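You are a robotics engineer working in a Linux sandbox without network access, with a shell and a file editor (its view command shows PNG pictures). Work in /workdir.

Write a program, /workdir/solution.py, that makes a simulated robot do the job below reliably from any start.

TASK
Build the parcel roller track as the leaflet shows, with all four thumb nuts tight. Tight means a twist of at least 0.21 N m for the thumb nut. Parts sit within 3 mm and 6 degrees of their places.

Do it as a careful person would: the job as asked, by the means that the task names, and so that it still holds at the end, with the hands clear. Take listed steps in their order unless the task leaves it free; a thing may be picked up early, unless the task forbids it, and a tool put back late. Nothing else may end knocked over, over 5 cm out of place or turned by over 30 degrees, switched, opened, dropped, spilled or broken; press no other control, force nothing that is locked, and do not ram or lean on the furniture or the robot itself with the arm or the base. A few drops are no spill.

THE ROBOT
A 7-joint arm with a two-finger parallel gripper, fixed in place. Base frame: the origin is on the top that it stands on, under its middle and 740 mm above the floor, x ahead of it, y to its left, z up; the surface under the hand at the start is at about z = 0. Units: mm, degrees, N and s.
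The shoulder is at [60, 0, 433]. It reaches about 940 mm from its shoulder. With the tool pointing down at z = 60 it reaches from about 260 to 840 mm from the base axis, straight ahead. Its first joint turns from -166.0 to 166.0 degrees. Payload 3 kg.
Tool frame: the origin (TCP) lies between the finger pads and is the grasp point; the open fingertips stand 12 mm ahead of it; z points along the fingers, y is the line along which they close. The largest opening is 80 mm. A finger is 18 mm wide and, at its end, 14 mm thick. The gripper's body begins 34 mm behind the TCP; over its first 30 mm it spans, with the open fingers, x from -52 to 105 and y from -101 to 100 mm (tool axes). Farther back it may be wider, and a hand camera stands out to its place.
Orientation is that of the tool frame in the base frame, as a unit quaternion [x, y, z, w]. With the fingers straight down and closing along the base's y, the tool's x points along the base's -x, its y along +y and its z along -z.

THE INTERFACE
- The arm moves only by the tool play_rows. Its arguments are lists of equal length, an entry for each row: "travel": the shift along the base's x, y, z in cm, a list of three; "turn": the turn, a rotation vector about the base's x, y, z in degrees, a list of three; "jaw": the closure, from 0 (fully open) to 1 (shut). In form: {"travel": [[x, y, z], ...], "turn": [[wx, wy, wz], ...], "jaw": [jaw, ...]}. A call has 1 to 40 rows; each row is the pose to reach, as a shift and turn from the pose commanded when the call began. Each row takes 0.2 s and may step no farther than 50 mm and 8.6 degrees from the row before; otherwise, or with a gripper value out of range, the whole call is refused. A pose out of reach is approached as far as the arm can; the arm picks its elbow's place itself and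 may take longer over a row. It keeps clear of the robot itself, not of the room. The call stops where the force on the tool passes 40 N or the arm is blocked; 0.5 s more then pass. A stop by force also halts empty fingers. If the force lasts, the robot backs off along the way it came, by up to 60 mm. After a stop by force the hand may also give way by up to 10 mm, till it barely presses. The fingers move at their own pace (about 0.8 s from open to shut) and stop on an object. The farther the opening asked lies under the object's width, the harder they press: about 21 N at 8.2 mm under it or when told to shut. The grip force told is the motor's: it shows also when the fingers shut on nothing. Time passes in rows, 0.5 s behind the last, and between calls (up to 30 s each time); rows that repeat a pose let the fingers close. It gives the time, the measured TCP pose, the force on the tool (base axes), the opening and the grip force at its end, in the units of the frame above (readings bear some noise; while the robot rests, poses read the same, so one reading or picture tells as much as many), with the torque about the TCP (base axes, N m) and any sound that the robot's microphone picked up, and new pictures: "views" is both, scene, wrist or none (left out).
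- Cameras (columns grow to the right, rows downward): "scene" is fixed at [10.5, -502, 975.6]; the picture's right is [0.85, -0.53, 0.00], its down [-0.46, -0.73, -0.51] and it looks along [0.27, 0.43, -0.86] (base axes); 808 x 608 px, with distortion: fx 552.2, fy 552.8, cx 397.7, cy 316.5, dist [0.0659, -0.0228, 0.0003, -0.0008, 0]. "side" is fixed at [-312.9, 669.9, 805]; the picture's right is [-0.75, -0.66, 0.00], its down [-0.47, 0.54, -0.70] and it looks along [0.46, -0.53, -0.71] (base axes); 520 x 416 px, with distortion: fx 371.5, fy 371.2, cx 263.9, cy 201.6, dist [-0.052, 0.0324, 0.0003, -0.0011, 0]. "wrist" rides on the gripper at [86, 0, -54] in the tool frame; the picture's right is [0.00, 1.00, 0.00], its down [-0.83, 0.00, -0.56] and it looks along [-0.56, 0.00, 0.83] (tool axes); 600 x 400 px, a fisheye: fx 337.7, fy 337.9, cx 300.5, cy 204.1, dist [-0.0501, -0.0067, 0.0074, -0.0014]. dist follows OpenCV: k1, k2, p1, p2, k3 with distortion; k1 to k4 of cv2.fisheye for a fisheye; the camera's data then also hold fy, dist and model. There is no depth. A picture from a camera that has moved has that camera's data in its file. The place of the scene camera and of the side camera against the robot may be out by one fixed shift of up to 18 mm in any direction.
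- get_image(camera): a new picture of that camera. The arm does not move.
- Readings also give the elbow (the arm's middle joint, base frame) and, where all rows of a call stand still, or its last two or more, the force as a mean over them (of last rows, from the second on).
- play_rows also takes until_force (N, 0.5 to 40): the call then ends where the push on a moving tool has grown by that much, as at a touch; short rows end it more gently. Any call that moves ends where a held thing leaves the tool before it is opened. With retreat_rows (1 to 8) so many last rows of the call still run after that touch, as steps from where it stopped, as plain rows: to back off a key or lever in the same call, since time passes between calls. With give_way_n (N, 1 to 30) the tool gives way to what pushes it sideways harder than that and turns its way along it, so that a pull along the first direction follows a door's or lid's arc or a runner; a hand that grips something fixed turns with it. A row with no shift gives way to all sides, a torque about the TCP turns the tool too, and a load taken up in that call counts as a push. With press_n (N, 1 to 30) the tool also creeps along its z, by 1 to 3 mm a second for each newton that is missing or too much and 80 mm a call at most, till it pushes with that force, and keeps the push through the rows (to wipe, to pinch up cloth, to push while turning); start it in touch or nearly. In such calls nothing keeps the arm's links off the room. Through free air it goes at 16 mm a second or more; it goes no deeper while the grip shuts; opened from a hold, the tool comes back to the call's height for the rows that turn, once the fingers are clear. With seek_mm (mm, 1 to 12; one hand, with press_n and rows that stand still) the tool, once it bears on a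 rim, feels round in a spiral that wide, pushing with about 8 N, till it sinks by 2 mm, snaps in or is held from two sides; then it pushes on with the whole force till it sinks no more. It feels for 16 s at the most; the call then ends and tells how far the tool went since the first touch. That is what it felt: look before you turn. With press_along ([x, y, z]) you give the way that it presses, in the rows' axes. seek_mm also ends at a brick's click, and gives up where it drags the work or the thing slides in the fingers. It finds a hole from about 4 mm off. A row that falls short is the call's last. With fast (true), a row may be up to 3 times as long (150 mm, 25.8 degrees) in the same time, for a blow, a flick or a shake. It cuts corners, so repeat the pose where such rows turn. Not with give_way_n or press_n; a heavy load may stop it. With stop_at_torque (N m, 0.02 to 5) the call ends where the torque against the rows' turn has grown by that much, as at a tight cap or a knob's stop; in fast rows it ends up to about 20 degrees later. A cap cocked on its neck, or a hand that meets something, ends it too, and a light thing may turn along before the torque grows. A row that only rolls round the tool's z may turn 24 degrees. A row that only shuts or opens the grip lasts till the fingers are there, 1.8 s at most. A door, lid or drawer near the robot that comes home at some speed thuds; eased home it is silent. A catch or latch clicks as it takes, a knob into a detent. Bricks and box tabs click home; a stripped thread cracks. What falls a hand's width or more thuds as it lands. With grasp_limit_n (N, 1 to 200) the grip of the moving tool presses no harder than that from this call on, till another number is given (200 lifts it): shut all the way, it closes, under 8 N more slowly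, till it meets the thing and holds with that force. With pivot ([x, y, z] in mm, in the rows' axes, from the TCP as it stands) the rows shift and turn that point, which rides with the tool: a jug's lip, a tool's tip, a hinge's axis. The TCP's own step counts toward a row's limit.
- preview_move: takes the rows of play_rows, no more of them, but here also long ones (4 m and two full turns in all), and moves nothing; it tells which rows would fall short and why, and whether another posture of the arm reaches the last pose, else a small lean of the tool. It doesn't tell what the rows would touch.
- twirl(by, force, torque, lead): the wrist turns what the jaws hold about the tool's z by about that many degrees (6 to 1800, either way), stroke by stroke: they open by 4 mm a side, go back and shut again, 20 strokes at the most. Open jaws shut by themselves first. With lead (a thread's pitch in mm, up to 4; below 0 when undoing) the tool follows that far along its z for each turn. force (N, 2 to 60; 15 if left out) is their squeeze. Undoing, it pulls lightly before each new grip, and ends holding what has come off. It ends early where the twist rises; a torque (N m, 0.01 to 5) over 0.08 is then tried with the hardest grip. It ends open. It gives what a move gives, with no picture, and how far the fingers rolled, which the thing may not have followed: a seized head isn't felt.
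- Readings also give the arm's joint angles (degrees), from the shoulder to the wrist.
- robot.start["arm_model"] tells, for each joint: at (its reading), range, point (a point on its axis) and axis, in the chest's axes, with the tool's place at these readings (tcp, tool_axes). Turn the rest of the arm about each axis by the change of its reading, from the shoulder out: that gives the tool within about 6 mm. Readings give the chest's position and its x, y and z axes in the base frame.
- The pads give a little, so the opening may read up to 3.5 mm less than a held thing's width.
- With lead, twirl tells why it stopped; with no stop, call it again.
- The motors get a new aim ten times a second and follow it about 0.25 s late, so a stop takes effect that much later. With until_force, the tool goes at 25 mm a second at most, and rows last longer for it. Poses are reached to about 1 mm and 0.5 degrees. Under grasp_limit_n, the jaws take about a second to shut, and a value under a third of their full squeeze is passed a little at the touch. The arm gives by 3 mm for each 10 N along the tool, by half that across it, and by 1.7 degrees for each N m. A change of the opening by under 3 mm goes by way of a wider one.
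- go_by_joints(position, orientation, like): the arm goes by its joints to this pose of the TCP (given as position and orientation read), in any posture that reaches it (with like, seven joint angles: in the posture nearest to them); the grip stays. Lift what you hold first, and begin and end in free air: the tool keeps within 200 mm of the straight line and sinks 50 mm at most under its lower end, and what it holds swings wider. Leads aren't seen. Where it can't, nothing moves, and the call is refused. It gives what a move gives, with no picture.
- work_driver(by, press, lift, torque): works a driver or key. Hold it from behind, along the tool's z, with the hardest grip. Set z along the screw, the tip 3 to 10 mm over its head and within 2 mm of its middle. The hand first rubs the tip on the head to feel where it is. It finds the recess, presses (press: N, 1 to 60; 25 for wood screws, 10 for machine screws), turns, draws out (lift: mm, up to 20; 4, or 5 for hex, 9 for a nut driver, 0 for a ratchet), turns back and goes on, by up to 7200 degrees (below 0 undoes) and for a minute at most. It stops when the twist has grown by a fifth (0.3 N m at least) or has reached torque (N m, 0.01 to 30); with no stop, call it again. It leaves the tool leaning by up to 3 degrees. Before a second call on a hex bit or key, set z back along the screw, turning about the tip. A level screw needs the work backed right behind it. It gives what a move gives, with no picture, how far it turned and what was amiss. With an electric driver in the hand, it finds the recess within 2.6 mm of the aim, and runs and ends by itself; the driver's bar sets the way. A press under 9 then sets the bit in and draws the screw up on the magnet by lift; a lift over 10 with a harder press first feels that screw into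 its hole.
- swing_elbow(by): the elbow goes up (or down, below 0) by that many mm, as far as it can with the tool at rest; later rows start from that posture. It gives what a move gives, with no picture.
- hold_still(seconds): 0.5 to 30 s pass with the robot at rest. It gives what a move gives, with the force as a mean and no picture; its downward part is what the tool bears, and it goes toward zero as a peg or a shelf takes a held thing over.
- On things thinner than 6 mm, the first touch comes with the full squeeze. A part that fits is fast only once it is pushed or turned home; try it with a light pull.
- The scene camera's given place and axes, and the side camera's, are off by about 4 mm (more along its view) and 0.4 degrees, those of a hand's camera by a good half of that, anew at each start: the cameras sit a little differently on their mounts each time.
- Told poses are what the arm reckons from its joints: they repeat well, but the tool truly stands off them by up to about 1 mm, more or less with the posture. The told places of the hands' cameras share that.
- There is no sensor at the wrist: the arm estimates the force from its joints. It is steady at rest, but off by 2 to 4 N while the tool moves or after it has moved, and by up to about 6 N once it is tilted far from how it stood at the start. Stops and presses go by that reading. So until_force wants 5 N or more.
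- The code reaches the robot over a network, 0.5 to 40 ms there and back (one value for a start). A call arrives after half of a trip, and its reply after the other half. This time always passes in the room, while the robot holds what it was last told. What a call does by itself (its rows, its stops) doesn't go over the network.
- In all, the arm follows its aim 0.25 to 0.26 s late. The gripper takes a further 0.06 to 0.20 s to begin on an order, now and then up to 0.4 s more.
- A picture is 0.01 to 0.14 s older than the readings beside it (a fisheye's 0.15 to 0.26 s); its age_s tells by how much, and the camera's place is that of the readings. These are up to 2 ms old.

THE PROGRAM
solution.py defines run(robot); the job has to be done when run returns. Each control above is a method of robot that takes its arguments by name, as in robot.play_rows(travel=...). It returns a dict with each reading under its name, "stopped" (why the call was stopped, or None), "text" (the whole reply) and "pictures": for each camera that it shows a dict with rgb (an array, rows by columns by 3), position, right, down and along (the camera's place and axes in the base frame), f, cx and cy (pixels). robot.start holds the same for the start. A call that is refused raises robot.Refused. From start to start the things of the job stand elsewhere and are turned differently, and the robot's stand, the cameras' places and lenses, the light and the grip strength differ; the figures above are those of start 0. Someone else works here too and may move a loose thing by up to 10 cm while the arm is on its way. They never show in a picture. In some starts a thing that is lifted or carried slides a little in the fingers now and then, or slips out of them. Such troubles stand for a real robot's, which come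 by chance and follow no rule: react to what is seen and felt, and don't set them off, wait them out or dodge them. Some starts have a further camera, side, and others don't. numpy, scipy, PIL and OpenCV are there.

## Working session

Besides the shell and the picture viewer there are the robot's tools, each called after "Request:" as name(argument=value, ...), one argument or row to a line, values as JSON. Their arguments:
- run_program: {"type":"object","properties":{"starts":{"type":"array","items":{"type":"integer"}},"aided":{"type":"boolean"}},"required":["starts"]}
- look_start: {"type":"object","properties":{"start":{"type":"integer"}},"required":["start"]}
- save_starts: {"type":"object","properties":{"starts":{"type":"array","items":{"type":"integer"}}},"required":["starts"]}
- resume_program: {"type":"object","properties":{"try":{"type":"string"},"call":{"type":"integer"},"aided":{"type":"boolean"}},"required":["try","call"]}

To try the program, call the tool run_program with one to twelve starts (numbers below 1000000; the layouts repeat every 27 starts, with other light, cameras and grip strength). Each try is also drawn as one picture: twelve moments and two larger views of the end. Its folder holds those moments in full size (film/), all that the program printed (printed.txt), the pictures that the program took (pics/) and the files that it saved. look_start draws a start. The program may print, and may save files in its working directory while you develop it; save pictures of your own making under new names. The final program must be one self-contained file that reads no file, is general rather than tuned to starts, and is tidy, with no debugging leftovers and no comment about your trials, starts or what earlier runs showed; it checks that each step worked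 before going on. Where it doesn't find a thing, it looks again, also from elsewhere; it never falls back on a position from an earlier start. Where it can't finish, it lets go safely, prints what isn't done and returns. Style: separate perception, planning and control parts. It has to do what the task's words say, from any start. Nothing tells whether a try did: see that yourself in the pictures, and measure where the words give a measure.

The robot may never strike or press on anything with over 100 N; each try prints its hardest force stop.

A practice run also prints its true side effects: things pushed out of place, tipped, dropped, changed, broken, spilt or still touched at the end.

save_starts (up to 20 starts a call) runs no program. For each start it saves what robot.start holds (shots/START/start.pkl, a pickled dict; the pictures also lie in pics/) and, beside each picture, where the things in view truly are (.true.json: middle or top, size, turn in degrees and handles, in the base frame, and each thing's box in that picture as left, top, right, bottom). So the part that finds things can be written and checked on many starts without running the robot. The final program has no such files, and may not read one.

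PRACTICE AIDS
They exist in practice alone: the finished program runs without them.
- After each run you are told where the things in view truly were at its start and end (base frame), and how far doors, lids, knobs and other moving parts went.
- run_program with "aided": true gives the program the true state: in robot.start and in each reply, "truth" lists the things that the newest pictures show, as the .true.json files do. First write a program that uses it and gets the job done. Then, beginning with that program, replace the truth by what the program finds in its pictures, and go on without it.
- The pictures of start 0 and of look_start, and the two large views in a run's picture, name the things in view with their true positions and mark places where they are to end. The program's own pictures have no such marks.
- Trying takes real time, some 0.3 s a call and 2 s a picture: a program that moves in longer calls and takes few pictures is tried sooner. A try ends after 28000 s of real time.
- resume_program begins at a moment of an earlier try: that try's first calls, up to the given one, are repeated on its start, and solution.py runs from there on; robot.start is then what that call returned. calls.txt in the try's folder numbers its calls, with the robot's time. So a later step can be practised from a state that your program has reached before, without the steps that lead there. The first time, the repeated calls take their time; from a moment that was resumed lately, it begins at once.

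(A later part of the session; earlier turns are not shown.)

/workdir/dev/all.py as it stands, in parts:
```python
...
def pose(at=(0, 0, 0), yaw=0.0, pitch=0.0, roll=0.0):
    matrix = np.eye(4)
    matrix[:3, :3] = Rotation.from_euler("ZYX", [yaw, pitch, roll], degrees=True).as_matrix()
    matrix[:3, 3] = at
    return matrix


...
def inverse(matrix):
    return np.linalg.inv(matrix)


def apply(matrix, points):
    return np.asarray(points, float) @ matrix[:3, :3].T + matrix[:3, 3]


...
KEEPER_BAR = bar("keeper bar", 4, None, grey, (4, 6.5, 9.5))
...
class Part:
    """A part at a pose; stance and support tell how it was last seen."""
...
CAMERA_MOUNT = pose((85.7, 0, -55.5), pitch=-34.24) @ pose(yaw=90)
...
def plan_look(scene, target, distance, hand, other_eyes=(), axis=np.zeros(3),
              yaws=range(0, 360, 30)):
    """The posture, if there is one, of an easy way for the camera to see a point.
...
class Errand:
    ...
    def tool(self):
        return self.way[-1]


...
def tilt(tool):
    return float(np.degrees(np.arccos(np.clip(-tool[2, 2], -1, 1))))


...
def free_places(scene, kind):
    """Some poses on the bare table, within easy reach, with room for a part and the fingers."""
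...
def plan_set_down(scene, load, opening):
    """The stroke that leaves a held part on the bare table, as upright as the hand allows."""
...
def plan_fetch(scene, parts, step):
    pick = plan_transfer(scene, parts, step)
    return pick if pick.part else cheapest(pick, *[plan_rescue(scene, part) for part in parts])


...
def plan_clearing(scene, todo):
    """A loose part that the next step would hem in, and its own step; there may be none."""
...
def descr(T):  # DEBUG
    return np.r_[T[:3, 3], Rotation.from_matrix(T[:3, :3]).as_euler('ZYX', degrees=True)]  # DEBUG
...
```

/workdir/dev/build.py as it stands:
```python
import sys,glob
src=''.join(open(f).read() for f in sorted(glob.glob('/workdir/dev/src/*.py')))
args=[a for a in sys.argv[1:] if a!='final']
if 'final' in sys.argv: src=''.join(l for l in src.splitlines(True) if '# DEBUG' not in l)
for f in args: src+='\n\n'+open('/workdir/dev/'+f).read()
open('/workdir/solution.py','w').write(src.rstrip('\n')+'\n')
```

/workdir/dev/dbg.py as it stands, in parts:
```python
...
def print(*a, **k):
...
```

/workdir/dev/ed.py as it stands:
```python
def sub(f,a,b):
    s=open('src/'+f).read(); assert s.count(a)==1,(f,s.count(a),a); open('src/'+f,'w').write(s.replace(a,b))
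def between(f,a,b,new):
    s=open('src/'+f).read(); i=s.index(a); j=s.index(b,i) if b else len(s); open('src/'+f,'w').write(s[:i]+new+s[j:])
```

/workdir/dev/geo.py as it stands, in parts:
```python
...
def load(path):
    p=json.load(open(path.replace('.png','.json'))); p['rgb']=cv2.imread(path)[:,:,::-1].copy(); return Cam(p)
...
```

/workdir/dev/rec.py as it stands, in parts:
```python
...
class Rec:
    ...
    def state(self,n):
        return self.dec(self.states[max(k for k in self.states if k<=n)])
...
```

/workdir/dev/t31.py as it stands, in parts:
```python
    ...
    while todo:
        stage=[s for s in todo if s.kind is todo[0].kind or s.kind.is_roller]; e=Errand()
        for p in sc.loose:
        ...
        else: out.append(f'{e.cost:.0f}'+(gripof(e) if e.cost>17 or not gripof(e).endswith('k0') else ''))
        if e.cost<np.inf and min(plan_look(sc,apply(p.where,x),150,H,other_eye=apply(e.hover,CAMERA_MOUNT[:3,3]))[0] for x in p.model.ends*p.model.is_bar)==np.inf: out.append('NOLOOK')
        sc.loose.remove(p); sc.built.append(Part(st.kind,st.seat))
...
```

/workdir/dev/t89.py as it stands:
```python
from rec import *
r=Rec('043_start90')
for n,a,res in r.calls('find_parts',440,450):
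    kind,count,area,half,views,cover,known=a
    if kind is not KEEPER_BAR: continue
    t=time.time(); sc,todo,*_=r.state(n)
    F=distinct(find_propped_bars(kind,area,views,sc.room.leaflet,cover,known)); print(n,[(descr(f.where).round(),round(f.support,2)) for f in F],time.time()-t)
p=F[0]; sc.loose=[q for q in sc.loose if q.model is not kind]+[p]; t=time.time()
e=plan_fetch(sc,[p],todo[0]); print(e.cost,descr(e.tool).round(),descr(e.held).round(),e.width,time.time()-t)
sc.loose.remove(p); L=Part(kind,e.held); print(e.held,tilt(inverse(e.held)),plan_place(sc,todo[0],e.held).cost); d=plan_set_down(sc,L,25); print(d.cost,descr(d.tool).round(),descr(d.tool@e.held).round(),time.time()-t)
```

```bash
cd /workdir/dev; cat src/20_models.py src/25_scene.py
```

```text
# ======================================================================================
# The parts in their own axes: x runs along a part, and the fingers close along its y
# ======================================================================================

def ramp(value, low, high):
    return np.clip((value - low) / (high - low), 0, 1)


def excess_of(colours, weights):
    """A colour difference, relative to the colour's brightness."""
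    return colours @ np.array(weights, np.float32) / (colours.max(axis=-1) + 12)


def blue(colours):
    return ramp(excess_of(colours, (-1, 0, 1)), 0.2, 0.36)


def green(colours):
    return ramp(np.minimum(excess_of(colours, (-1, 1, 0)), excess_of(colours, (0, 1, -1))),
                0.10, 0.25)


def red(colours):
    return ramp(excess_of(colours, (1, -1, 0)), 0.36, 0.48)


def yellow(colours):
    return ramp(excess_of(colours, (0, 1, -1)), 0.32, 0.48)


def yellowish(colours):
    """Yellow, even where glare has washed it out."""
    return ramp(excess_of(colours, (0, 1, -1)), 0.2, 0.34)


def woodiness(colours):
    return excess_of(colours, (1, 0, -1)) - red(colours) - yellow(colours)


def grey(colours):
    """Bare metal and white plastic are cooler in colour than the table and the wooden racks."""
    coolness = ramp(excess_of(colours, (-1, 0, 1)), -0.24, 0.02)
    return coolness * (1 - blue(colours)) * (1 - green(colours))


def lightness(colours):
    """How much lighter each pixel is than its surroundings."""
    levels = np.log(colours.max(axis=-1) + 8)
    return 2.5 * (levels - cv2.blur(levels, (31, 31)))


def whiteness(colours):
    dazzle = 0.2 * ramp(colours.min(axis=-1), 220, 240)
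    return lightness(colours) + dazzle - ramp(excess_of(colours, (1, 0, -1)), 0.28, 0.42)


def darkness(colours):
    return -lightness(colours)


@dataclass(eq=False)
class Model:
    """A part's solids and the colour to look for; lines are edges that no solid accounts for."""
    name: str
    solids: list
    tint: object = None
    step: float = 3.0
    lines: list = field(default_factory=list)

    def edges(self, eye):
        pieces = [solid.edges(eye, self.step) for solid in self.solids]
        pieces += [line_samples(*np.array(line, float), self.step) for line in self.lines]
        points, directions = (np.vstack(column) for column in zip(*pieces))
        seen = ~hidden([solid.grown(-0.05) for solid in self.solids], eye, points)
        return points[seen], directions[seen]


@dataclass(eq=False)
class Stance:
    """A way for a part to lie.

    It has the range of the middle's height, half the size from above, the turn from the part's
    upright pose, and how far it may roll and pitch from that.
    """
    heights: tuple
    outline: tuple
    turn: np.ndarray = field(default_factory=pose)
    sway: tuple = (0, 0)

    @property
    def is_round(self):
        return self.outline[0] == self.outline[1]


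@dataclass(eq=False)
class Kind(Model):
    """A kind of loose part, how it is told from its surroundings and how it may be gripped.

    half is half its size, and sure is the edge support that leaves no doubt of a find. The grip
    lies one of the rises above its middle and one of the slides along it, and leans by a pitch.
    Each of the twins is a pose in which it looks the same, and each of the skews is a move that
    the closing fingers can give it. Let go at a slant of up to righting, it falls upright.
    """
    look: object = None
    sure: float = 0.0
    half: tuple = ()
    stances: tuple = ()
    rises: tuple = ()
    slides: tuple = (0,)
    pitches: tuple = (0, 12, -12, 24, -24, 31, 38, 45)
    twins: tuple = (pose(), pose(yaw=180))
    skews: tuple = ()
    righting: float = 0.0

    @property
    def width(self):
        return 2 * self.half[1]

    @property
    def is_ring(self):
        return self.half[0] == self.half[1]

    @property
    def is_bar(self):
        return self.half[0] > 100

    @property
    def is_roller(self):
        return self.half[1] == self.half[2]

    @property
    def skin(self):
        """Points at which the part shows its own colour from any side."""
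        if self.is_ring:
            return Rod(pose(), np.multiply(self.half, (0.75, 0.75, 1))).rim(1, 9)[0]
        return np.outer(np.linspace(-0.75, 0.75, 12), (self.half[0], 0, 0))

    @property
    def ends(self):
        return np.outer((-1, 1), (0 if self.is_ring else self.half[0] - 13, 0, 0))


def roller(name, tint):
    solids = [Rod.along_x(15, (-63, 63)), Rod.along_x(14.6, (-64.5, 64.5)),
              Rod.along_x(3.8, (66, 77.6)), Rod.along_x(3.8, (-77.6, -66))]
    stances = [Stance(heights, (64, 15), sway=(0, pitch))
               for heights, pitch in (((15, 27), 4), ((22, 42), 16), ((42, 68), 16))]
    return Kind(name, solids, tint, 2.0, look=tint or grey, sure=0.37, half=(78, 15, 15),
                stances=stances, rises=(4, 7.5, 11), slides=(0, 22, -22, 43, -43),
                righting=9,
                twins=[pose(yaw=yaw, roll=roll) for yaw in (0, 180) for roll in range(-36, 37, 6)],
                skews=[pose((0, -1.5, 0)), pose((0, 1.5, 0))]
                + [pose(yaw=yaw) for yaw in (-15, 15, -28, 28, -40, 40, -49, 49)])


def bar(name, thickness, tint, look, rises):
    z = (-thickness / 2, thickness / 2)
    solids = [Box.spanning((-185, 185), (-9.5, 9.5), z), Bore.upright(4.7, z, (172, 0)),
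              Bore.upright(4.7, z, (-172, 0))]
    stances = [Stance((z[1], z[1] + 20), (185, 9.5), sway=(0, 2)),
               Stance((9, 27), (185, 8), pose(roll=90), (35, 2)),
               Stance((22, 62), (185, 9.5), sway=(0, 8))]
    return Kind(name, solids, tint, 1.2, look=look, sure=0.47, half=(185, 9.5, z[1]),
                stances=stances, rises=rises, slides=(0, 22, -22, 45, -45, 65, -65),
                pitches=(0, 12, -12), skews=[pose(roll=roll) for roll in (-5, 5, -10, 10)],
                righting=45)


def ring(name, solids, bore, **traits):
    """A part that goes over a stud; the first of its solids is the widest and the uppermost."""
    radius, top = solids[0].half[0], solids[0].frame[2, 3] + solids[0].half[2]
    stances = [Stance((top, top + 9), (radius, radius)),
               Stance((top, top + 9), (radius, radius), sway=(30, 30)),
               Stance((radius - 1, radius + 9), (top, radius), pose(pitch=90), (0, 8)),
               Stance((20, 62), (radius, radius), sway=(20, 20)),
               Stance((20, 62), (top, radius), pose(pitch=90), (0, 8))]
    return Kind(name, solids + [Bore.upright(bore, (-top, top))], None, 1.5,
                half=(radius, radius, top), stances=stances, righting=27,
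                pitches=(0, 15, -15, 28, 38, 47, -38, -47),
                twins=[pose(yaw=yaw) for yaw in range(0, 360, 20)], **traits)


STEEL_ROLLER = roller("steel roller", None)
BRAKE_ROLLER = roller("brake roller", green)
END_STOP = Kind("end stop", [Box.spanning((-62, 62), (-4, 4), (-25, 25)),
                             Box.spanning((62, 78), (-4, 4), (-25, -16)),
                             Box.spanning((-78, -62), (-4, 4), (-25, -16))],
                red, 2.5, look=red, sure=0.3, half=(78, 4, 25), stances=[Stance((25, 38), (64, 9))],
                rises=(19,), slides=(0, 20, -20, 40, -40),
                skews=[pose(roll=roll) for roll in (-6, 6, -12, 12, -18, 18)])
KEEPER_BAR = bar("keeper bar", 4, None, grey, (4, 6.5, 9.5))
GUIDE_RAIL = bar("guide rail", 12, yellowish, yellow, (4, 6.5))
SPACER = ring("spacer", [Rod.upright(9, (-10, 10))], 4.4,
              look=whiteness, sure=0.43, rises=(11,))
THUMB_NUT = ring("thumb nut", [Rod.upright(13.8, (-3.5, 7.5)), Rod.upright(8, (-7.5, -3.5))], 4.1,
                 look=darkness, sure=0.52, rises=(10.5,))
KINDS = [GUIDE_RAIL, KEEPER_BAR, BRAKE_ROLLER, STEEL_ROLLER, END_STOP, THUMB_NUT, SPACER]

RAIL_TOP, STUD_TOP = 40.0, 90.0
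STUDS = list(itertools.product((-172, 172), (-78, 78)))
NOTCHES = [-140 + 42 * index for index in range(7)] + [147]


def frame_model():
    """The frame: x points to its red end."""
    solids = [Box.spanning((-185, 185), y, (4, RAIL_TOP)) for y in ((-88, -68), (68, 88))]
    solids += [Box.spanning((x - 15, x + 15), (-68, 68), (4, 11.5)) for x in (-165, 0, 165)]
    solids += [Rod.upright(3.95, (RAIL_TOP, STUD_TOP), stud) for stud in STUDS]
    lines = [((x + lip, 68.5 * side, RAIL_TOP), (x + lip, 79 * side, RAIL_TOP))
             for x, lip, side in itertools.product(NOTCHES, (-6.4, 6.4), (-1, 1))]
    return Model("frame", solids, None, 3.0, lines)


FRAME = frame_model()


def finger_solids(opening):
    """The fingers in the tool's axes, a little oversize."""
    solids = []
    for side in (-1, 1):
        tip, root = np.sort(side * (opening / 2 + np.array([(-0.5, 15), (2, 30)])))
        solids += [Box.spanning((-10, 10), tip, (-9, 12)), Box.spanning((-12, 12), root, (-45, -7))]
    return solids


def finger_lines(side):
    """The edges of one open finger that the hand camera sees."""
    lines = [((9, 49.3, -5), (9, 49.3, 8)), ((9, 54.26, -5), (9, 54.26, 8)),
             ((9, 41, 9.09), (9, 52.5, 9.09)), ((7, 48.04, -6), (-7, 48.04, -6)),
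             ((-8.28, 41, -6), (-8.28, 47.5, -6))]
    return list(np.array(lines) * (1, side, 1))


OPEN_FINGERS = Model("fingers", [], None, 0.5, finger_lines(-1) + finger_lines(1))
FINGER_WHITE = [(9, y, z) for y in (-51.8, 51.8) for z in range(-4, 8, 2)]


def outline(*corners):
    return list(zip(corners, corners[1:] + corners[:1]))


TABLE_HALF = (399, 599)
TABLE = Model("table", [], None, 12.0, outline(*[
    (x * TABLE_HALF[0], y * TABLE_HALF[1], 0) for x, y in ((-1, -1), (1, -1), (1, 1), (-1, 1))]))
LEAFLET = Model("leaflet", [], None, 8.0,
                outline((0, -210, 0), (148.5, -210, 257.2), (148.5, 210, 257.2), (0, 210, 0)))

# In the table's axes, x towards the wall: wall, window sill and what the next tables carry.
FURNITURE = [Box.spanning((400, 900), (-2000, 2000), (-500, 2000)),
             Box.spanning((338, 400), (-2000, 2000), (296, 350)),
             Box.spanning((-400, 400), (680, 2000), (0, 100)),
             Box.spanning((-400, 400), (-2000, -680), (0, 100))]
LEAFLET_BOARD = Box(pose((77.7, 0, 126.6), pitch=30), (4, 212, 151))
GROUND = Box.spanning((-2000, 2000), (-2000, 2000), (-500, 0))
FRAME_BLOCK = Box.spanning((-187, 187), (-93, 93), (0, STUD_TOP))
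RED_CROSSBAR = Box.spanning((130, 200), (-68, 68), (0, 75))


@dataclass(eq=False)
class Part:
    """A part at a pose; stance and support tell how it was last seen."""
    model: Kind
    where: np.ndarray
    stance: Stance = None
    support: float = 0.0

    @property
    def solids(self):
        return placed(self.model.solids, self.where)

    @property
    def spheres(self):
        """Centres and radii of a row of spheres that covers the part."""
        girth = max(self.model.half[1:])
        reach = max(self.model.half[0] - girth, 0)
        centres = np.outer(np.linspace(-reach, reach, 1 + int(reach / 12)), (1, 0, 0))
        return apply(self.where, centres), np.full(len(centres), girth)

    def offset_from(self, where):
        """How far its ends are from where they would be at another pose."""
        ends = self.model.ends
        return float(length(apply(self.where, ends) - apply(where, ends)).max())


def solids_of(parts):
    return [solid for part in parts for solid in part.solids]


@dataclass
class Room:
    table: np.ndarray
    leaflet: np.ndarray

    @property
    def furniture(self):
        solids = placed(FURNITURE, self.table) + [LEAFLET_BOARD.moved(self.leaflet)]
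        return [solid.grown(2) for solid in solids]

    @property
    def cover(self):
        """What hides the table from the camera."""
        return OWN_BASE + self.furniture[1:2] + self.furniture[-1:]


class Racks:
    """The wooden racks, which are low plates with pegs, on the covered cells of a chart."""

    PLATE, PEGS = 8.0, 23.0

    def __init__(self, chart, covered):
        outside, inside = (np.maximum(ndimage.distance_transform_edt(cells) - 0.5, 0)
                           for cells in (~covered, covered))
        self.chart, self.margins = chart, chart.cell * (outside - inside)

    def margin(self, points):
        """How far the points lie beside the racks, as seen from above."""
        return self.chart.look_up(self.margins, points)

    def distance(self, points, heights):
        return signed_distance(np.stack([self.margin(points), points[..., 2] - heights], axis=-1))


@dataclass
class Scene:
    """What is known of the workplace.

    The built parts are kept in the frame's axes. felt holds spots where a finger met something,
    and failed the tool poses that went wrong.
    """
    room: Room
    frame: np.ndarray
    racks: Racks
    loose: list = field(default_factory=list)
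    built: list = field(default_factory=list)
    felt: list = field(default_factory=list)
    failed: list = field(default_factory=list)

    def work(self):
        """The solids of the frame and of all that has been built on it."""
        return placed(FRAME.solids + solids_of(self.built), self.frame)

    def things(self, without=None):
        return self.work() + solids_of(part for part in self.loose if part is not without)

    def obstacles(self, without=None):
        return [GROUND] + self.room.furniture + self.felt + self.things(without)

    def airspace(self, floor=58):
        """The generous bounds that the arm stays outside of; floor is the height of the clutter."""
        tall = [part.solids[0] for part in self.loose
                if part.where[2, 3] + part.model.half[2] > floor + 20]
        return [GROUND.grown(floor), FRAME_BLOCK.moved(self.frame)] + self.room.furniture + tall
```

```bash
cd /workdir/dev; export OMP_NUM_THREADS=1; python3 build.py dbg.py >/dev/null; cat > t91.py <<'E'
from rec import *
r=Rec('043_start90'); sc,todo,*_=r.state(442); kind=KEEPER_BAR
sc.loose=[q for q in sc.loose if q.model is not kind]
for yaw in (-180,0):
  for pitch in (-6,0,6):
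    for roll in (90,-90,89.99999):
        L=Part(kind,pose((0,0,11.5),yaw,pitch,roll))
        t=time.time(); d=plan_set_down(sc,L,25); print(yaw,pitch,roll,tilt(inverse(L.where)),d.cost,round(time.time()-t,1), None if d.hover is None else (tilt(d.tool),descr(d.tool@L.where)))
E
python3 t91.py; cat rec.py | head -40
```

```text
-180 -6 90 90.00000000000001 11.291945436404337 2.5 (44.999999999999986, array([ 113.76,  555.92,   41.54, -151.75,    4.24,  -44.84]))
-180 -6 -90 90.00000000000001 11.441844697376922 2.4 (45.0, array([113.76, 555.92,  41.54,  31.75,   4.24,  44.84]))
-180 -6 89.99999 90.00000994521896 11.291945518330792 2.5 (45.00000994521895, array([ 113.76,  555.92,   41.54, -151.75,    4.24,  -44.84]))
-180 0 90 90.00000000000001 14.510664703281266 2.2 (45.0, array([ 113.76,  555.92,   40.13, -150.  ,    0.  ,  -45.  ]))
-180 0 -90 90.00000000000001 14.510664703281265 2.1 (45.00000000000001, array([113.76, 555.92,  40.13,  30.  ,   0.  ,  45.  ]))
-180 0 89.99999 90.00001000000002 14.510673820399358 2.1 (45.00000999999999, array([ 113.76,  555.92,   40.13, -150.  ,    0.  ,  -45.  ]))
-180 6 90 90.00000000000001 11.441844697376922 2.5 (44.999999999999986, array([ 113.76,  555.92,   41.54, -148.25,   -4.24,  -44.84]))
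-180 6 -90 90.00000000000001 11.291945436404337 2.0 (45.0, array([113.76, 555.92,  41.54,  28.25,  -4.24,  44.84]))
-180 6 89.99999 90.00000994521896 11.441844706488174 2.6 (45.00000994521895, array([ 113.76,  555.92,   41.54, -148.25,   -4.24,  -44.84]))
0 -6 90 90.00000000000001 11.291945436404337 2.3 (44.999999999999986, array([ 113.76,  555.92,   41.54, -151.75,    4.24,  -44.84]))
0 -6 -90 90.00000000000001 11.441844697376922 2.4 (45.0, array([113.76, 555.92,  41.54,  31.75,   4.24,  44.84]))
0 -6 89.99999 90.00000994521896 11.291945518330792 2.4 (45.00000994521895, array([ 113.76,  555.92,   41.54, -151.75,    4.24,  -44.84]))
0 0 90 90.00000000000001 14.510664703281265 2.1 (45.0, array([ 113.76,  555.92,   40.13, -150.  ,    0.  ,  -45.  ]))
0 0 -90 90.00000000000001 14.510664703281265 2.1 (45.00000000000001, array([113.76, 555.92,  40.13,  30.  ,   0.  ,  45.  ]))
0 0 89.99999 90.00001000000002 14.510673820399358 2.2 (45.00000999999999, array([ 113.76,  555.92,   40.13, -150.  ,    0.  ,  -45.  ]))
0 6 90 90.00000000000001 11.441844697376924 2.5 (44.999999999999986, array([ 113.76,  555.92,   41.54, -148.25,   -4.24,  -44.84]))
0 6 -90 90.00000000000001 11.291945436404337 2.0 (45.0, array([113.76, 555.92,  41.54,  28.25,  -4.24,  44.84]))
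0 6 89.99999 90.00000994521896 11.441844706488174 2.3 (45.00000994521895, array([ 113.76,  555.92,   41.54, -148.25,   -4.24,  -44.84]))
from truth import *
MODELS={m.name:m for m in KINDS+[FRAME]}
class Rec:
    def __init__(self,run):
        self.dir=glob.glob(f'/workdir/runs/*{run}')[-1]; d=pickle.load(open(self.dir+'/rec.pkl','rb')); self.__dict__.update(d); self.cache={}; self.files=dict(zip(sorted(self.truth),sorted(glob.glob(self.dir+'/pics/*_wrist.png'),key=lambda f:int(f.split('/')[-1].split('_')[0]))[1:]))
    def view(self,n,tool=None):
        if n not in self.cache:
            v=View(pic(self.files[n]),np.eye(4) if tool is None else tool,80); v.mount=self.cal[0]; v.image=v.image*self.cal[1]; v.number=n
            if len(self.cache)>30: self.cache.clear()
            self.cache[n]=v
        return copy.copy(self.cache[n])
    def dec(self,x):
        t=x[0]
        if t=='view': v=self.view(x[1],x[2]); v.tool=x[2]; v.cover=self.dec(x[3]); return v
        if t=='stance': return MODELS[x[1]].stances[x[2]]
        if t=='model': return MODELS[x[1]]
        if t=='solid': return globals()[x[1]](np.vstack([np.float64(x[2]),(0,0,0,1)]),x[3])
        if t=='obj':
            o=globals()[x[1]].__new__(globals()[x[1]]); o.__dict__.update({k:self.dec(v) for k,v in x[2].items()}); return o
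        if t=='list': return [self.dec(v) for v in x[1]]
        return x[1]
    def calls(self,name,lo=0,hi=1e9):
        for nm,n,a,r in self.rec:
            if nm==name and lo<=n<=hi: yield n,self.dec(a),self.dec(r)
    def state(self,n):
        return self.dec(self.states[max(k for k in self.states if k<=n)])
    def true(self,n,part):
        T=self.truth.get(n) or []
        if isinstance(T,dict): T=T.get('things',T)
        T=[t for t in T if t['name']==part.model.name]
        t=min(T,key=lambda t:length(t['centre']-part.where[:3,3]),default=None)
        return t if t and length(t['centre']-part.where[:3,3])<25 else None
```

```bash
cd /workdir/dev; cat src/55_paths.py; cat src/50_kinematics.py
```

```text
OWN_BERTH = 28.0  # go_by_joints wants about this much room between the hand and the robot
FINGER_SPHERES = np.vstack([
    np.vstack([(x * 7.5, 1.5, 10.5, 1.5), (x * 7.5, 12.5, 10.5, 1.5), (x * 6, 7, 7, 3),
               sphere_row((x * 6, 11.3, 0), (x * 6, 23.6, -30), 3, 7)]) for x in (-1, 0, 1)])


def hand_spheres(opening, load=None):
    """Spheres on the hand, its fingers and a load (a part in the tool's axes)."""
    finger = FINGER_SPHERES + (0, opening / 2, 0, 0)
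    spheres = [HAND_SPHERES, finger, finger * (1, -1, 1, 1)]
    if load is not None:
        spheres.append(np.column_stack(load.spheres))
    return np.vstack(spheres)


def arm_gap(frames, solids):
    """How far the links from the upper arm to the wrist stay from the solids."""
    return gap(solids, *arm_spheres(frames, HAND_SPHERES[:0]))


def shortfall(value, wanted):
    return np.maximum(wanted - value, 0)


def strain(joints):
    """A cost for postures near joint limits, stretched out, or with elbow or wrist swung aside."""
    return (np.abs(joints[:, 2]) / 30 + np.abs(joints[:, 4]) / 60
            + shortfall(joints[:, 1], -20) / 20 + shortfall(joints[:, 3], 60) / 10
            + shortfall(limit_room(joints), 15) / 3)


def crowding(ways, hand, solids, racks):
    """For each of some series of tool poses, a cost for the hand's nearness to things.

    The fingers may go between the pegs of the racks, but the hand's body stays above them.
    """
    ways, reach = np.asarray(ways), length(hand[:, :3]).max() + 80
    centres = carried(ways.reshape(-1, 4, 4), hand).reshape(*ways.shape[:2], -1, 3)
    heights = np.where(np.arange(len(hand)) < len(HAND_SPHERES), Racks.PEGS, Racks.PLATE)
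    distances = [racks.distance(centres, heights)] + [
        solid.distance(centres) for solid in solids
        if solid.distance(ways[:, -1, :3, 3]).min() < reach]
    gaps = (np.array(distances) - hand[:, 3]).min(axis=(2, 3)).T
    return np.where((gaps > -4).all(axis=1),
                    length(shortfall(gaps, 6)) / 2 + 5 * length(shortfall(gaps, 0)), np.inf)


def easy_postures(tool, hand, solids, berth=OWN_BERTH):
    """The postures that reach a tool pose with room to spare, and a cost for each."""
    joints = postures(tool)[::2]
    frames = link_frames(joints)
    own, room = own_gap(frames, hand), arm_gap(frames, solids)
    costs = strain(joints) + shortfall(own, 25) / 5 + shortfall(room, 40) / 8
    usable = (own > berth) & (room > 12)
    return joints[usable], costs[usable]


def best_stance(tool, hand, solids, onward=None):
    """The cost and the posture of the easiest way to a tool pose, and on to some easy postures."""
    joints, costs = easy_postures(tool, hand, solids)
    if len(joints) and onward is not None:
        jumps = np.abs(joints[:, None] - onward[0]).max(axis=-1)
        costs = (costs + onward[1][jumps.argmin(axis=1)]
                 + np.where(jumps.min(axis=1) < 36, jumps.min(axis=1) / 15, np.inf)) / 2
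    return (costs.min(), joints[costs.argmin()]) if np.isfinite(costs).any() else (np.inf, None)


def clearances(joints, hand, solids):
    frames = link_frames(joints)
    return gap(solids, *arm_spheres(frames, hand)), own_gap(frames, hand)


def leg_is_free(start, end, hand, solids, berth):
    """Whether a straight move of the joints keeps clear of the solids and of the robot itself."""
    count = 3 + int(np.abs(end - start)[:4].max() / 2 + np.abs(end - start)[4:].max() / 6)
    return all(gaps.min() > min(wanted, gaps[0], gaps[-1]) - 2 for wanted, gaps in zip(
        (berth, OWN_BERTH), clearances(np.linspace(start, end, count), hand, solids)))


def nearest_postures(tools, joints):
    """For each of the tool poses that can be reached, the posture most like a given one."""
    options = [postures(tool, 6) for tool in tools]
    return [found[length(found - joints).argmin()] for found in options if len(found)]


def way_out(joints, hand, solids):
    """Postures that lead step by step from a tight place into the open."""
    shifts = 45 * unit(np.array(list(itertools.product((-1, 0, 1), (-1, 0, 1), (0, 1)))))
    chain = []
    for _ in range(6):
        tools = [shifted(link_frames(joints)[-1][0], shift) for shift in shifts]
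        options = np.array([joints] + nearest_postures(tools, joints))
        frames = link_frames(options)
        gaps = [gap([solid], *arm_spheres(frames, hand)) for solid in solids]
        tightness = np.exp(-np.array(gaps + [own_gap(frames, hand)]) / 30).sum(axis=0)
        joints = options[(tightness + length(options - joints) / 600).argmin()]
        chain.append(joints)
    return chain


HIGH_BENDS = ((-20, 0, 157, 0, 44), (-3, 0, 139, 0, 44), (-13, 0, 138, 0, 55))


def detours(start, goal):
    """Postures that may serve as way points: over both ends, and high up between them."""
    found, bearings = [], []
    for joints in (start, goal):
        tool = link_frames(joints)[-1][0]
        outward = (tool[:3, 3] - SHOULDER) * (1, 1, 0)
        bearings.append(heading(outward))
        inward = unit(outward) * np.clip(400 - length(outward), -130, 130)
        found += nearest_postures([shifted(tool, shift) for shift in (
            (0, 0, 90), inward * 0.5 + (0, 0, 30), inward + (0, 0, 110))], joints)
    for bearing, share in itertools.product((*bearings, np.mean(bearings)), (0, 0.5, 1)):
        roll = np.clip(start[6] + share * (goal[6] - start[6]), *(JOINT_RANGE[6] + (10, -10)))
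        found += [np.array([bearing, *bends, roll]) for bends in HIGH_BENDS]
    for near, far in ((start, goal), (goal, start)):
        for share in (0.33, 0.66):
            found.append(np.array([near[0], -5, near[2] / 2, 150, near[4] * share, 15,
                                   np.clip(near[6] * share + far[6] * (1 - share), -195, 105)]))
    return found


def shortest_route(nodes, hand, solids, barred, berth):
    """The shortest free chain of postures from the first node to the second, leg by leg."""
    room, own = clearances(np.array(nodes), hand, solids)
    usable = {1, *np.flatnonzero((room > berth) & (own > OWN_BERTH))}
    weights = np.array([1.5, 1.5, 1, 1, 0.5, 0.5, 0.3])
    queue, reached = [(0.0, 0.0, (0,))], set()
    while queue:
        _, spent, chain = heapq.heappop(queue)
        last, leg = chain[-1], [nodes[index] for index in chain[-2:]]
        if last in reached or (last and (any(np.allclose(other, leg, atol=8) for other in barred)
                                         or not leg_is_free(*leg, hand, solids, berth))):
            continue
        if last == 1:
            return [(nodes[first], nodes[second]) for first, second in zip(chain, chain[1:])]
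        reached.add(last)
        for index in usable - reached:
            cost = spent + 15 + length((nodes[index] - nodes[last]) * weights)
            heapq.heappush(queue, (cost + length((nodes[1] - nodes[index]) * weights), cost,
                                   chain + (index,)))
    return []


def plan_route(start, goal, hand, solids, barred=()):
    """The legs of a free route that has none of the barred ones; there may be none."""
    route = shortest_route([start, goal] + detours(start, goal), hand, solids, barred, 28)
    if route:
        return route
    out, back = way_out(start, hand, solids), way_out(goal, hand, solids)
    nodes = [start, goal] + out + back + detours(out[-1], back[-1])
    return (shortest_route(nodes, hand, solids, barred, 28)
            or shortest_route(nodes, hand, solids, barred, 14))


# ======================================================================================
# Planning: the arm's postures and paths
# ======================================================================================

SHOULDER = np.array([60.0, 0.0, 433.0])
LINKS = ((0, 0, 0), (0, 0, -90), (0, 316, 90), (82.5, 0, 90), (-82.5, 384, -90), (0, 0, 90),
         (88, 0, 90))
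JOINT_SIGN = np.array([1, 1, 1, -1, 1, -1, 1])
JOINT_ZERO = np.array([0, 0, 0, 0, 0, 180, 0])
JOINT_RANGE = np.array([[-164, 164], [-99, 99], [-164, 164], [6, 174], [-164, 164], [-33, 179],
                        [-209, 119]])
WRIST_TO_TOOL = pose((0, 0, 207), yaw=180)


def sphere_row(start, end, radius, count):
    return np.c_[np.linspace(start, end, count), np.full(count, radius)]


LINK_SPHERES = (
    (2, sphere_row((0, 0, -200), (0, 0, -70), 64, 3)),
    (3, sphere_row((0, 0, -55), (0, 0, 55), 64, 3)),
    (4, sphere_row((0, 0, -300), (0, 0, -220), 62, 2)),
    (4, sphere_row((0, 65, -170), (0, 85, -60), 38, 3)),
    (4, sphere_row((0, 75, 0), (0, 0, 0), 55, 2)),
    (6, sphere_row((0, 0, -35), (0, 0, 70), 50, 4)),
    (6, sphere_row((20, 35, 84), (45, 45, 84), 28, 2)),
)
HAND_SPHERES = np.vstack([
    sphere_row((0, -82, -53), (0, 82, -53), 22, 9),
    sphere_row((0, -76, -78), (0, 76, -78), 30, 5),
    [(90, 0, -60, 22), (60, 0, -80, 14), (-40, 0, -56, 18), (-40, 0, -76, 18)],
])
OWN_BASE = [
    Box.spanning((-200, 152), (-130, 218), (66, 102)),
    Rod.upright(105, (0, 66)),
    Rod.upright(78, (100, 300), SHOULDER[:2]),
    Rod.upright(66, (300, 433), SHOULDER[:2]),
    Box.spanning((-95, 60), (-95, 95), (100, 225)),
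    Rod.upright(45, (100, 1500), (-155, 130)),
]


def link_frames(joints):
    """The frames of the seven links and the tool, for postures along the first axis."""
    angles = np.radians(np.atleast_2d(joints) * JOINT_SIGN + JOINT_ZERO)
    frame, frames = pose(SHOULDER), []
    for (offset, rise, tilt), angle in zip(LINKS, angles.T):
        turn = np.tile(pose((0, 0, rise)), (len(angle), 1, 1))
        turn[:, 0, 0] = turn[:, 1, 1] = np.cos(angle)
        turn[:, 1, 0], turn[:, 0, 1] = np.sin(angle), -np.sin(angle)
        frame = frame @ pose((offset, 0, 0), roll=tilt) @ turn
        frames.append(frame)
    return frames + [frame @ WRIST_TO_TOOL]


def postures(tool, margin=3.0):
    """The joint angles that reach a tool pose, sampled along the arm's free self-motion."""
    def dot(first, second):
        return (first * second).sum(axis=-1)

    last = tool @ inverse(WRIST_TO_TOOL)
    q7 = np.radians(np.arange(JOINT_RANGE[6, 0], JOINT_RANGE[6, 1], 1.5))
    q7, branch = np.tile(q7, 2), np.repeat([-1, 1], len(q7))
    x6 = np.outer(np.cos(q7), last[:3, 0]) - np.outer(np.sin(q7), last[:3, 1])
    y6 = np.tile(-last[:3, 2], (len(q7), 1))
    z6 = np.cross(x6, y6)
    reach = last[:3, 3] - LINKS[6][0] * x6 - SHOULDER
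    upper, fore, offset = LINKS[2][1], LINKS[4][1], LINKS[3][0]
    bones = np.hypot([upper, fore], offset)
    with np.errstate(invalid="ignore"):
        bend = np.arccos((dot(reach, reach) - bones @ bones) / (2 * bones.prod()))
        q4 = -bend - np.arctan2(offset, [upper, fore]).sum()
        along = fore - offset * np.sin(q4) + upper * np.cos(q4)
        q6 = (np.arctan2(dot(reach, x6), dot(reach, y6))
              + branch * np.arccos(along / np.hypot(dot(reach, x6), dot(reach, y6))))
        z5 = np.sin(q6)[:, None] * x6 + np.cos(q6)[:, None] * y6
        x5 = np.cos(q6)[:, None] * x6 - np.sin(q6)[:, None] * y6
        x4 = -unit(reach - along[:, None] * z5)
        z4 = np.cross(x4, z5)
        q5 = np.arctan2(-dot(x5, z4), dot(x5, x4))
        z3 = np.sin(q4)[:, None] * x4 + np.cos(q4)[:, None] * z5
        x3 = np.cos(q4)[:, None] * x4 - np.sin(q4)[:, None] * z5
        found = []
        for side in (1, -1):
            q1 = np.arctan2(side * z3[:, 1], side * z3[:, 0])
            z2 = np.c_[-np.sin(q1), np.cos(q1), np.zeros(len(q1))]
            q3 = np.arctan2(dot(x3, z2), dot(x3, np.cross(z2, z3)))
            found.append(np.c_[q1, side * np.arccos(z3[:, 2]), q3, q4, q5, q6, q7])
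        joints = (np.degrees(np.vstack(found)) - JOINT_ZERO) * JOINT_SIGN
        middle = JOINT_RANGE.mean(axis=1)
        joints = middle + wrapped(joints - middle)
        return joints[limit_room(joints) >= margin]


def within_reach(tool):
    """A quick test that rules out most of the poses that are too far away."""
    flange = inverse(tool @ inverse(WRIST_TO_TOOL))
    x, y, z = apply(flange, SHOULDER)
    return np.hypot(np.hypot(x, y) - LINKS[6][0], z) < 719


def limit_room(joints):
    """How far the postures are from their nearest joint limit."""
    return np.minimum(joints - JOINT_RANGE[:, 0], JOINT_RANGE[:, 1] - joints).min(axis=-1)


def carried(frames, spheres):
    return np.einsum("nij,sj->nsi", frames[:, :3, :3], spheres[:, :3]) + frames[:, None, :3, 3]


def arm_spheres(frames, hand=HAND_SPHERES):
    """Centres and radii of spheres that cover the arm from the upper arm to the hand."""
    groups = LINK_SPHERES + ((7, hand),)
    return (np.concatenate([carried(frames[link], spheres) for link, spheres in groups], axis=1),
            np.concatenate([spheres[:, 3] for _, spheres in groups]))


def own_gap(frames, hand=HAND_SPHERES):
    """How far the wrist and the hand stay from the robot's base, shoulder and upper arm."""
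    centres, radii = arm_spheres(frames, hand)
    trunk = np.vstack([sphere_row((0, 0, -60), (0, 0, 60), 64, 3), [(0, -110, 0, 62)]])
    outer, outer_radii = centres[:, 11:], radii[11:]
    between = length(outer[:, :, None] - carried(frames[1], trunk)[:, None])
    return np.minimum((between - outer_radii[:, None] - trunk[:, 3]).min(axis=(1, 2)),
                      gap(OWN_BASE, outer, outer_radii))
```

```bash
cd /workdir/dev; export OMP_NUM_THREADS=1; cat >> t89.py <<'E'
print(descr(L.where))
for w in (L.where, pose((0,0,11.5),-180,-6,90)):
    print(w.round(4)); d=plan_set_down(sc,Part(kind,w),25); print(d.cost, len(free_places(sc,kind)))
E
sed -i 's/print(d.cost,descr(d.tool).round(),descr(d.tool@e.held).round(),time.time()-t)/print(d.cost)/' t89.py; python3 t89.py
```

```text
442 [(array([357., 167.,  70.,  96.,   5.,  67.]), np.float64(0.56))] 10.972402334213257
16.941866057713064 [357. 167.  81. -82.   0. 180.] [  -0.    0.   12. -180.   -6.   90.] 4.000000000000004 0.6260197162628174
[[-0.99  0.1   0.   -0.  ]
 [-0.    0.    1.    0.  ]
 [ 0.1   0.99 -0.   11.5 ]
 [ 0.    0.    0.    1.  ]] 89.99999999999999 inf
inf
[  -0.      0.     11.5  -180.     -5.92   90.  ]
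[[-0.99  0.1   0.   -0.  ]
 [-0.    0.    1.    0.  ]
 [ 0.1   0.99 -0.   11.5 ]
 [ 0.    0.    0.    1.  ]]
inf 180
[[-0.99  0.1  -0.    0.  ]
 [-0.   -0.    1.    0.  ]
 [ 0.1   0.99  0.   11.5 ]
 [ 0.    0.    0.    1.  ]]
inf 180
```

```bash
cd /workdir/dev; export OMP_NUM_THREADS=1; python3 - <<'E'
from ed import *
sub('20_models.py',"""                righting=45)""","""                righting=np.degrees(np.arctan2(19, thickness)) - 10)""")
s=open('t31.py').read()
s=s.replace("""if e.cost<np.inf and min(plan_look(sc,apply(p.where,x),150,H,other_eye=apply(e.hover,CAMERA_MOUNT[:3,3]))[0] for x in p.model.ends*p.model.is_bar)==np.inf: out.append('NOLOOK')""",
"""if e.cost<np.inf and all(plan_look(sc,apply(p.where,x),150,H,[apply(e.hover,CAMERA_MOUNT[:3,3])]) is None for x in p.model.ends*p.model.is_bar): out.append('NOLOOK')""")
s=s.replace("""        stage=[s for""","""        c=plan_clearing(sc,todo)
        if c: out.append(f'CLEAR({c[0].model.name})'); e=plan_fetch(sc,[c[0]],c[1]); sc.loose.remove(c[0]); d=plan_set_down(sc,Part(c[0].model,e.held),e.opening); out.append(f'{e.cost:.0f}/{d.cost:.0f}'); sc.loose.append(Part(c[0].model,d.tool@e.held,c[0].model.stances[0]))
        stage=[s for""")
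open('t31.py','w').write(s)
E
python3 build.py dbg.py; (nohup python3 t31.py $(seq 0 13) > t31a.log 2>&1 &); (nohup python3 t31.py $(seq 14 26) > t31b.log 2>&1 &); cat truth.py | head -30; python3 - <<'E'
import pickle,numpy as np
np.set_printoptions(precision=0,suppress=True)
R=pickle.load(open('/workdir/dev/rooms2.pkl','rb'))
for n in sorted(R): T=R[n][0]; print(n%27,T[:2,3],np.degrees(np.arctan2(T[1,0],T[0,0])).round(1),(np.linalg.inv(T))[:2,3])
E
```

```text
from util import *
def things(i):
    out={}
    for f in sorted(glob.glob(f'/workdir/shots/{i}/pics/*.true.json')):
        for t in json.load(open(f))['things']: out[(t['name'],tuple(t['centre']))]=t
    return list(out.values())
def frame_of(i):
    t=[t for t in things(i) if t['name']=='track frame'][0]; return pose((*t['centre'][:2],0),t['yaw'])
RUNS={int(d.split('start')[-1]):d for d in sorted(glob.glob('/workdir/runs/01[12]_start*')+glob.glob('/workdir/runs/005_*'))}
def ringv(n):
    vs=[view(f) for f in sorted(glob.glob(RUNS[n]+"/pics/*_wrist.png"))[1:]]; c=Calibration(vs); return [c.correct(v) for v in vs]
NAMED={k.name:k for k in (STEEL_ROLLER,BRAKE_ROLLER,END_STOP,KEEPER_BAR,GUIDE_RAIL,SPACER,THUMB_NUT)}
def true_parts(i):
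    out=[]
    for t in things(i):
        k=NAMED.get(t['name'])
        if k: out.append(Part(k,pose(t['centre'],t['yaw']+(90 if k in(STEEL_ROLLER,BRAKE_ROLLER,END_STOP) else 0))))
    return out
def furnish(T,L): return [s.grown(4) for s in placed(FURNITURE,T)+[LEAFLET_BOARD.moved(L)]]
SURV={int(d.split('start')[-1]):d for d in sorted(glob.glob('/workdir/runs/03[123]_start*'))}
def survey(n):
    d=pickle.load(open(SURV[n]+'/survey.pkl','rb')); vs=[]
    for x in d['views']:
        v=View.__new__(View); v.__dict__.update(x); v.image=np.float32(v.image)*d['gain']; v.cover=placed(finger_solids(80),v.tool); v.fields={}; vs.append(v)
    if n==76:
        for v in vs: v.image=v.image/d['gain']; v.mount=CAMERA_MOUNT
        c=Calibration(vs[:5]); vs=[c.correct(v) for v in vs]
    return Room(d['table'],d['leaflet']),vs
0 [294. 145.] -0.0 [-294. -145.]
1 [294. 144.] -0.1 [-294. -145.]
2 [294. 145.] -0.1 [-294. -145.]
3 [294. 245.] 0.0 [-294. -244.]
4 [294. 245.] 0.1 [-294. -245.]
5 [244. 295.] 0.1 [-245. -294.]
6 [294. 142.] -0.2 [-294. -143.]
7 [294. 145.] 0.0 [-294. -145.]
8 [294. 245.] 0.1 [-295. -245.]
9 [294. 145.] -0.1 [-294. -145.]
10 [294. 145.] 0.1 [-294. -145.]
11 [294. 244.] 0.0 [-294. -244.]
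12 [294. 345.] -0.0 [-294. -345.]
13 [451.  35.] -45.1 [-294. -344.]
14 [294. 295.] 0.0 [-294. -295.]
15 [294. 145.] 0.0 [-295. -144.]
16 [295. 294.] -0.1 [-294. -295.]
17 [244. 195.] -0.0 [-244. -195.]
18 [294. 245.] 0.0 [-294. -245.]
19 [295. 243.] -0.0 [-295. -243.]
20 [382. -38.] -45.0 [-297. -244.]
21 [295. 194.] -0.1 [-294. -195.]
22 [294. 244.] -0.1 [-293. -244.]
23 [244. 293.] -0.2 [-243. -294.]
24 [294. 344.] -0.1 [-294. -345.]
25 [294. 245.] -0.0 [-294. -245.]
26 [295.  43.] -0.1 [-295.  -44.]
```

View /workdir/start0/pics/000_side.png

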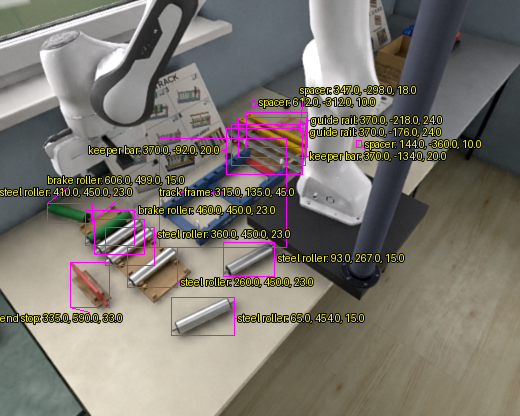

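View /workdir/start0/pics/000_scene.png

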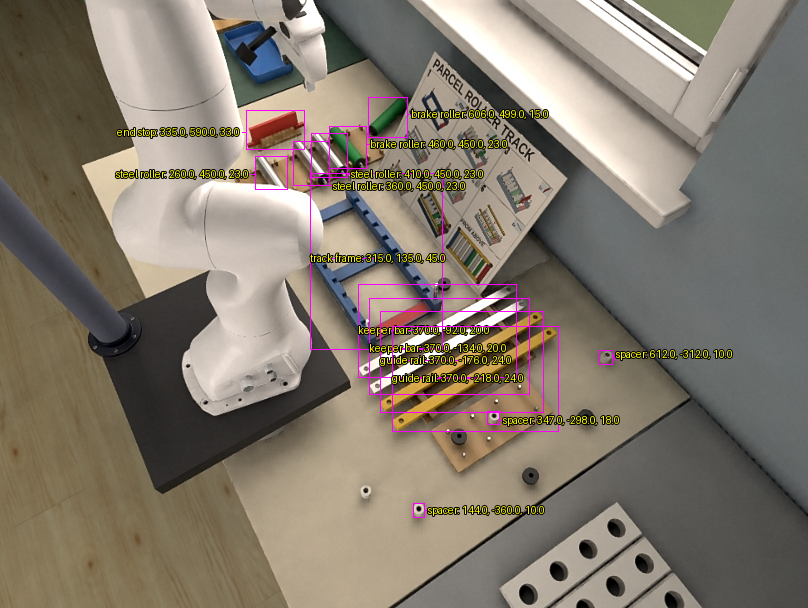

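```bash
cd /workdir/dev; cat dbg.py; cat tgt.py; cat build.py; sleep 100; cat t31a.log t31b.log
```

```text
# ---- development hooks (not part of the final program)
import pickle as _pk, time as _tm, builtins as _bi
_LOG = open("log.txt", "w"); _REC = []; _STATES = {}; _TRUTH = {}; _TOOLS = {}


class _Proxy:
    def __init__(self, robot):
        self._r, self.n, self.t, self.Refused, self.start = robot, 0, 0.0, robot.Refused, robot.start

    def __getattr__(self, name):
        def call(**k):
            self.n += 1
            r = getattr(self._r, name)(**k)
            self.t = r.get("time_s", self.t)
            if k.get("views"):
                _TRUTH[self.n] = r.get("truth")
            if r.get("sound") or "heard" in r["text"]:
                print("   sound", r.get("sound") or r["text"][r["text"].find("heard"):][:40].split("\n")[0])
            return r
        return call


_RACKS = {}; _P = None; _SETBACKS = []


def print(*a, **k):
    s = " ".join(str(x) for x in a)
    _LOG.write(f"{_P.n if _P else 0:4d} {_P.t if _P else 0:5.0f} {s}\n"); _LOG.flush()
    if s.startswith("Setback"):
        _SETBACKS.append(s)
    if s.startswith(("Setback", "Not done", "The roller", "##")):
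        _bi.print(_P.n, s[:150])


def _enc(x):
    if isinstance(x, View):
        return ("view", x.number, x.tool, _enc(x.cover))
    if isinstance(x, Racks):
        return _RACKS.setdefault(id(x), ("obj", "Racks", dict(margins=("raw", np.float32(x.margins)), chart=("obj", "Chart", {k: ("raw", np.float32(v)) for k, v in x.chart.__dict__.items()}), keep=("raw", None))))
    if isinstance(x, Stance):
        return next(("stance", k.name, i) for k in KINDS for i, s in enumerate(k.stances) if s is x)
    if isinstance(x, Model):
        return ("model", x.name)
    if isinstance(x, Solid):
        return ("solid", type(x).__name__, np.float32(x.frame[:3]), np.float32(x.half))
    if isinstance(x, (Part, Scene, Room, Step, Fit, Errand, Racks, Chart)):
        return ("obj", type(x).__name__, {k: _enc(v) for k, v in x.__dict__.items()})
    if isinstance(x, (list, tuple)):
        return ("list", [_enc(v) for v in x])
    return ("raw", x)


def _record(name):
    inner = globals()[name]

    def outer(*a):
        args = _enc(a); r = inner(*a)
        if name != "examine" or not _IN_FIND:
            _REC.append((name, _P.n, args, _enc(r)))
        return r
    globals()[name] = outer


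_IN_FIND = []
_find = find_parts


def find_parts(*a):
    _IN_FIND.append(1)
    try:
        return _find(*a)
    finally:
        _IN_FIND.pop()


for _n in ("examine", "fit_held", "fit_seated", "measure_frame", "find_parts"):
    _record(_n)
_look = Arm.look


def _look2(self):
    v = _look(self); v.number = _P.n; _TOOLS[_P.n] = (self.tool, self.opening)
    return v


Arm.look = _look2
_advance = Builder.advance


def _dump(b):
    c = b.arm.calibration
    _pk.dump(dict(rec=_REC, states=_STATES, truth=_TRUTH, tools=_TOOLS, cal=(c.mount, c.gain) if c else None), open("rec.pkl", "wb"))


def _advance2(self):
    _STATES[_P.n] = _enc([self.scene, self.todo, self.slack, self.arm.load, self.arm.joints])
    _dump(self)
    if _P.t > 2700 or len(_SETBACKS) > 9:
        raise KeyboardInterrupt
    _advance(self)


Builder.advance = _advance2


def _prepare(builder):
    pass


def run(robot):
    global _P
    _P = _Proxy(robot); t0 = _tm.time()
    builder = Builder(_P)
    _prepare(builder)
    try:
        builder.build()
        builder.finish()
    except BaseException:
        import traceback; print("## " + traceback.format_exc()[-140:]); print(traceback.format_exc())
    _dump(builder)
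    print(f"## robot {_P.t:.0f} s, real {_tm.time() - t0:.0f} s, cpu {_tm.process_time():.0f} s")
def _build(self):
    self.scout.survey(self.todo)
    if plan_pull(self.scene):
        print('## pull', plan_pull(self.scene)[1]); self.draw_frame_out(*plan_pull(self.scene)); print('## frame', descr(self.scene.frame))
    hard = []
    for part in self.scene.loose:
        step = next(s for s in self.todo if s.kind is part.model)
        pick = plan_fetch(self.scene, [part], step)
        near_base = min(s.distance(part.where[:3, 3] * (1, 1, 0) + (0, 0, 80)) for s in OWN_BASE) < 60
        if pick.cost > 13.5 or part.stance is not part.model.stances[0] or near_base:
            hard.append((self.todo.index(step), -min(pick.cost, 99), part))
    hard = [h for h in sorted(hard, key=lambda h: h[1])[:2]]
    for _, cost, part in sorted(hard, key=lambda h: h[0]):
        kind = part.model
        print("## case", kind.name, part.where[:3, 3].round(), round(-cost))
        where, trouble = part.where[:3, 3], None
        for attempt in range(4):
            try:
                if trouble:
                    self.recover()
                trouble = None
                if self.arm.load:
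                    self.set_down(); where = self.scene.loose[-1].where[:3, 3]
                _STATES[_P.n] = _enc([self.scene, self.todo, self.slack, self.arm.load, self.arm.joints]); _dump(self)
                part = min((p for p in self.scene.loose if p.model is kind), key=lambda p: length(p.where[:3, 3] - where))
                step = next(s for s in self.todo if s.kind is kind)
                self.take(self.approach(part, step))
                if kind.is_ring or kind is GUIDE_RAIL:
                    if self.carry(step) is None:
                        raise Trouble("regrip")
                    self.set_down()
                else:
                    if self.deliver(step) is None:
                        raise Trouble("regrip")
                    self.todo.remove(step); self.scene.built.append(Part(step.kind, step.seat)); self.check(step, 0.8 * step.play)
                print("## ok"); break
            except (Trouble, self.arm.robot.Refused) as error:
                print(f"Setback: {error}."); trouble = error; self.lost = getattr(error, "part", self.lost)
        if self.arm.load:
            self.set_down()
        self.arm.rise(SAFE_HEIGHT)
    self.todo = []


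Builder.build = _build
import sys,glob
src=''.join(open(f).read() for f in sorted(glob.glob('/workdir/dev/src/*.py')))
args=[a for a in sys.argv[1:] if a!='final']
if 'final' in sys.argv: src=''.join(l for l in src.splitlines(True) if '# DEBUG' not in l)
for f in args: src+='\n\n'+open('/workdir/dev/'+f).read()
open('/workdir/solution.py','w').write(src.rstrip('\n')+'\n')
0 1 3 7 9 11 11 16 5 13 12 2 1 9 4 6 2 1/120(3) 1/120(2) 5/90(7) 6/120(4) 24s
1 2 6 5 7 12 11 14 5 10 12 2 1 7 3 11 2 2/120(4) 1/120(2) 5/120(6) 3/120(4) 15s
2 7 27s-22r8p0t13k0 14 25s-0r4p24t25k40 9 12 13 6 10 9 2 2 10 4 6 2 1/120(2) 1/120(2) 8/60(9) 4/120(5) 37s
3 1 1 3 12 8 9 12 5 10 9 1 1 7 4 10 2 1/120(2) 1/120(2) 5/90(7) 4/120(4) 19s
4 1 3 12 20s-0r4p24t24k15 10 11 9 4 7 6 1 1 5 3 6 2 1/120(2) 1/120(2) 4/120(6) 3/120(3) 18s
14 1 2 3 37s-22r11p24t30k15 9 10 9 5 5 6 1 2 6 6 5 3 1/120(2) 1/120(2) 4/120(5) 1/120(2) 26s
15 1 2 4 13 10 12 11 4 8 14 1 1 6 4 5 1 1/120(2) 1/120(2) 6/120(6) 5/120(3) 16s
16 1 3 4 6 10 8 13 7 8 10 1 1 5 7 3 3 1/120(2) 3/120(2) 7/120(6) 11/120(4) 23s
17 4 5 5 4 12 15 19s-43r8p0t12k0 1 7 12 4 7 3 11 3 9 3/120(5) 9/60(13) 12/120(2) 13/120(2) 51s
```

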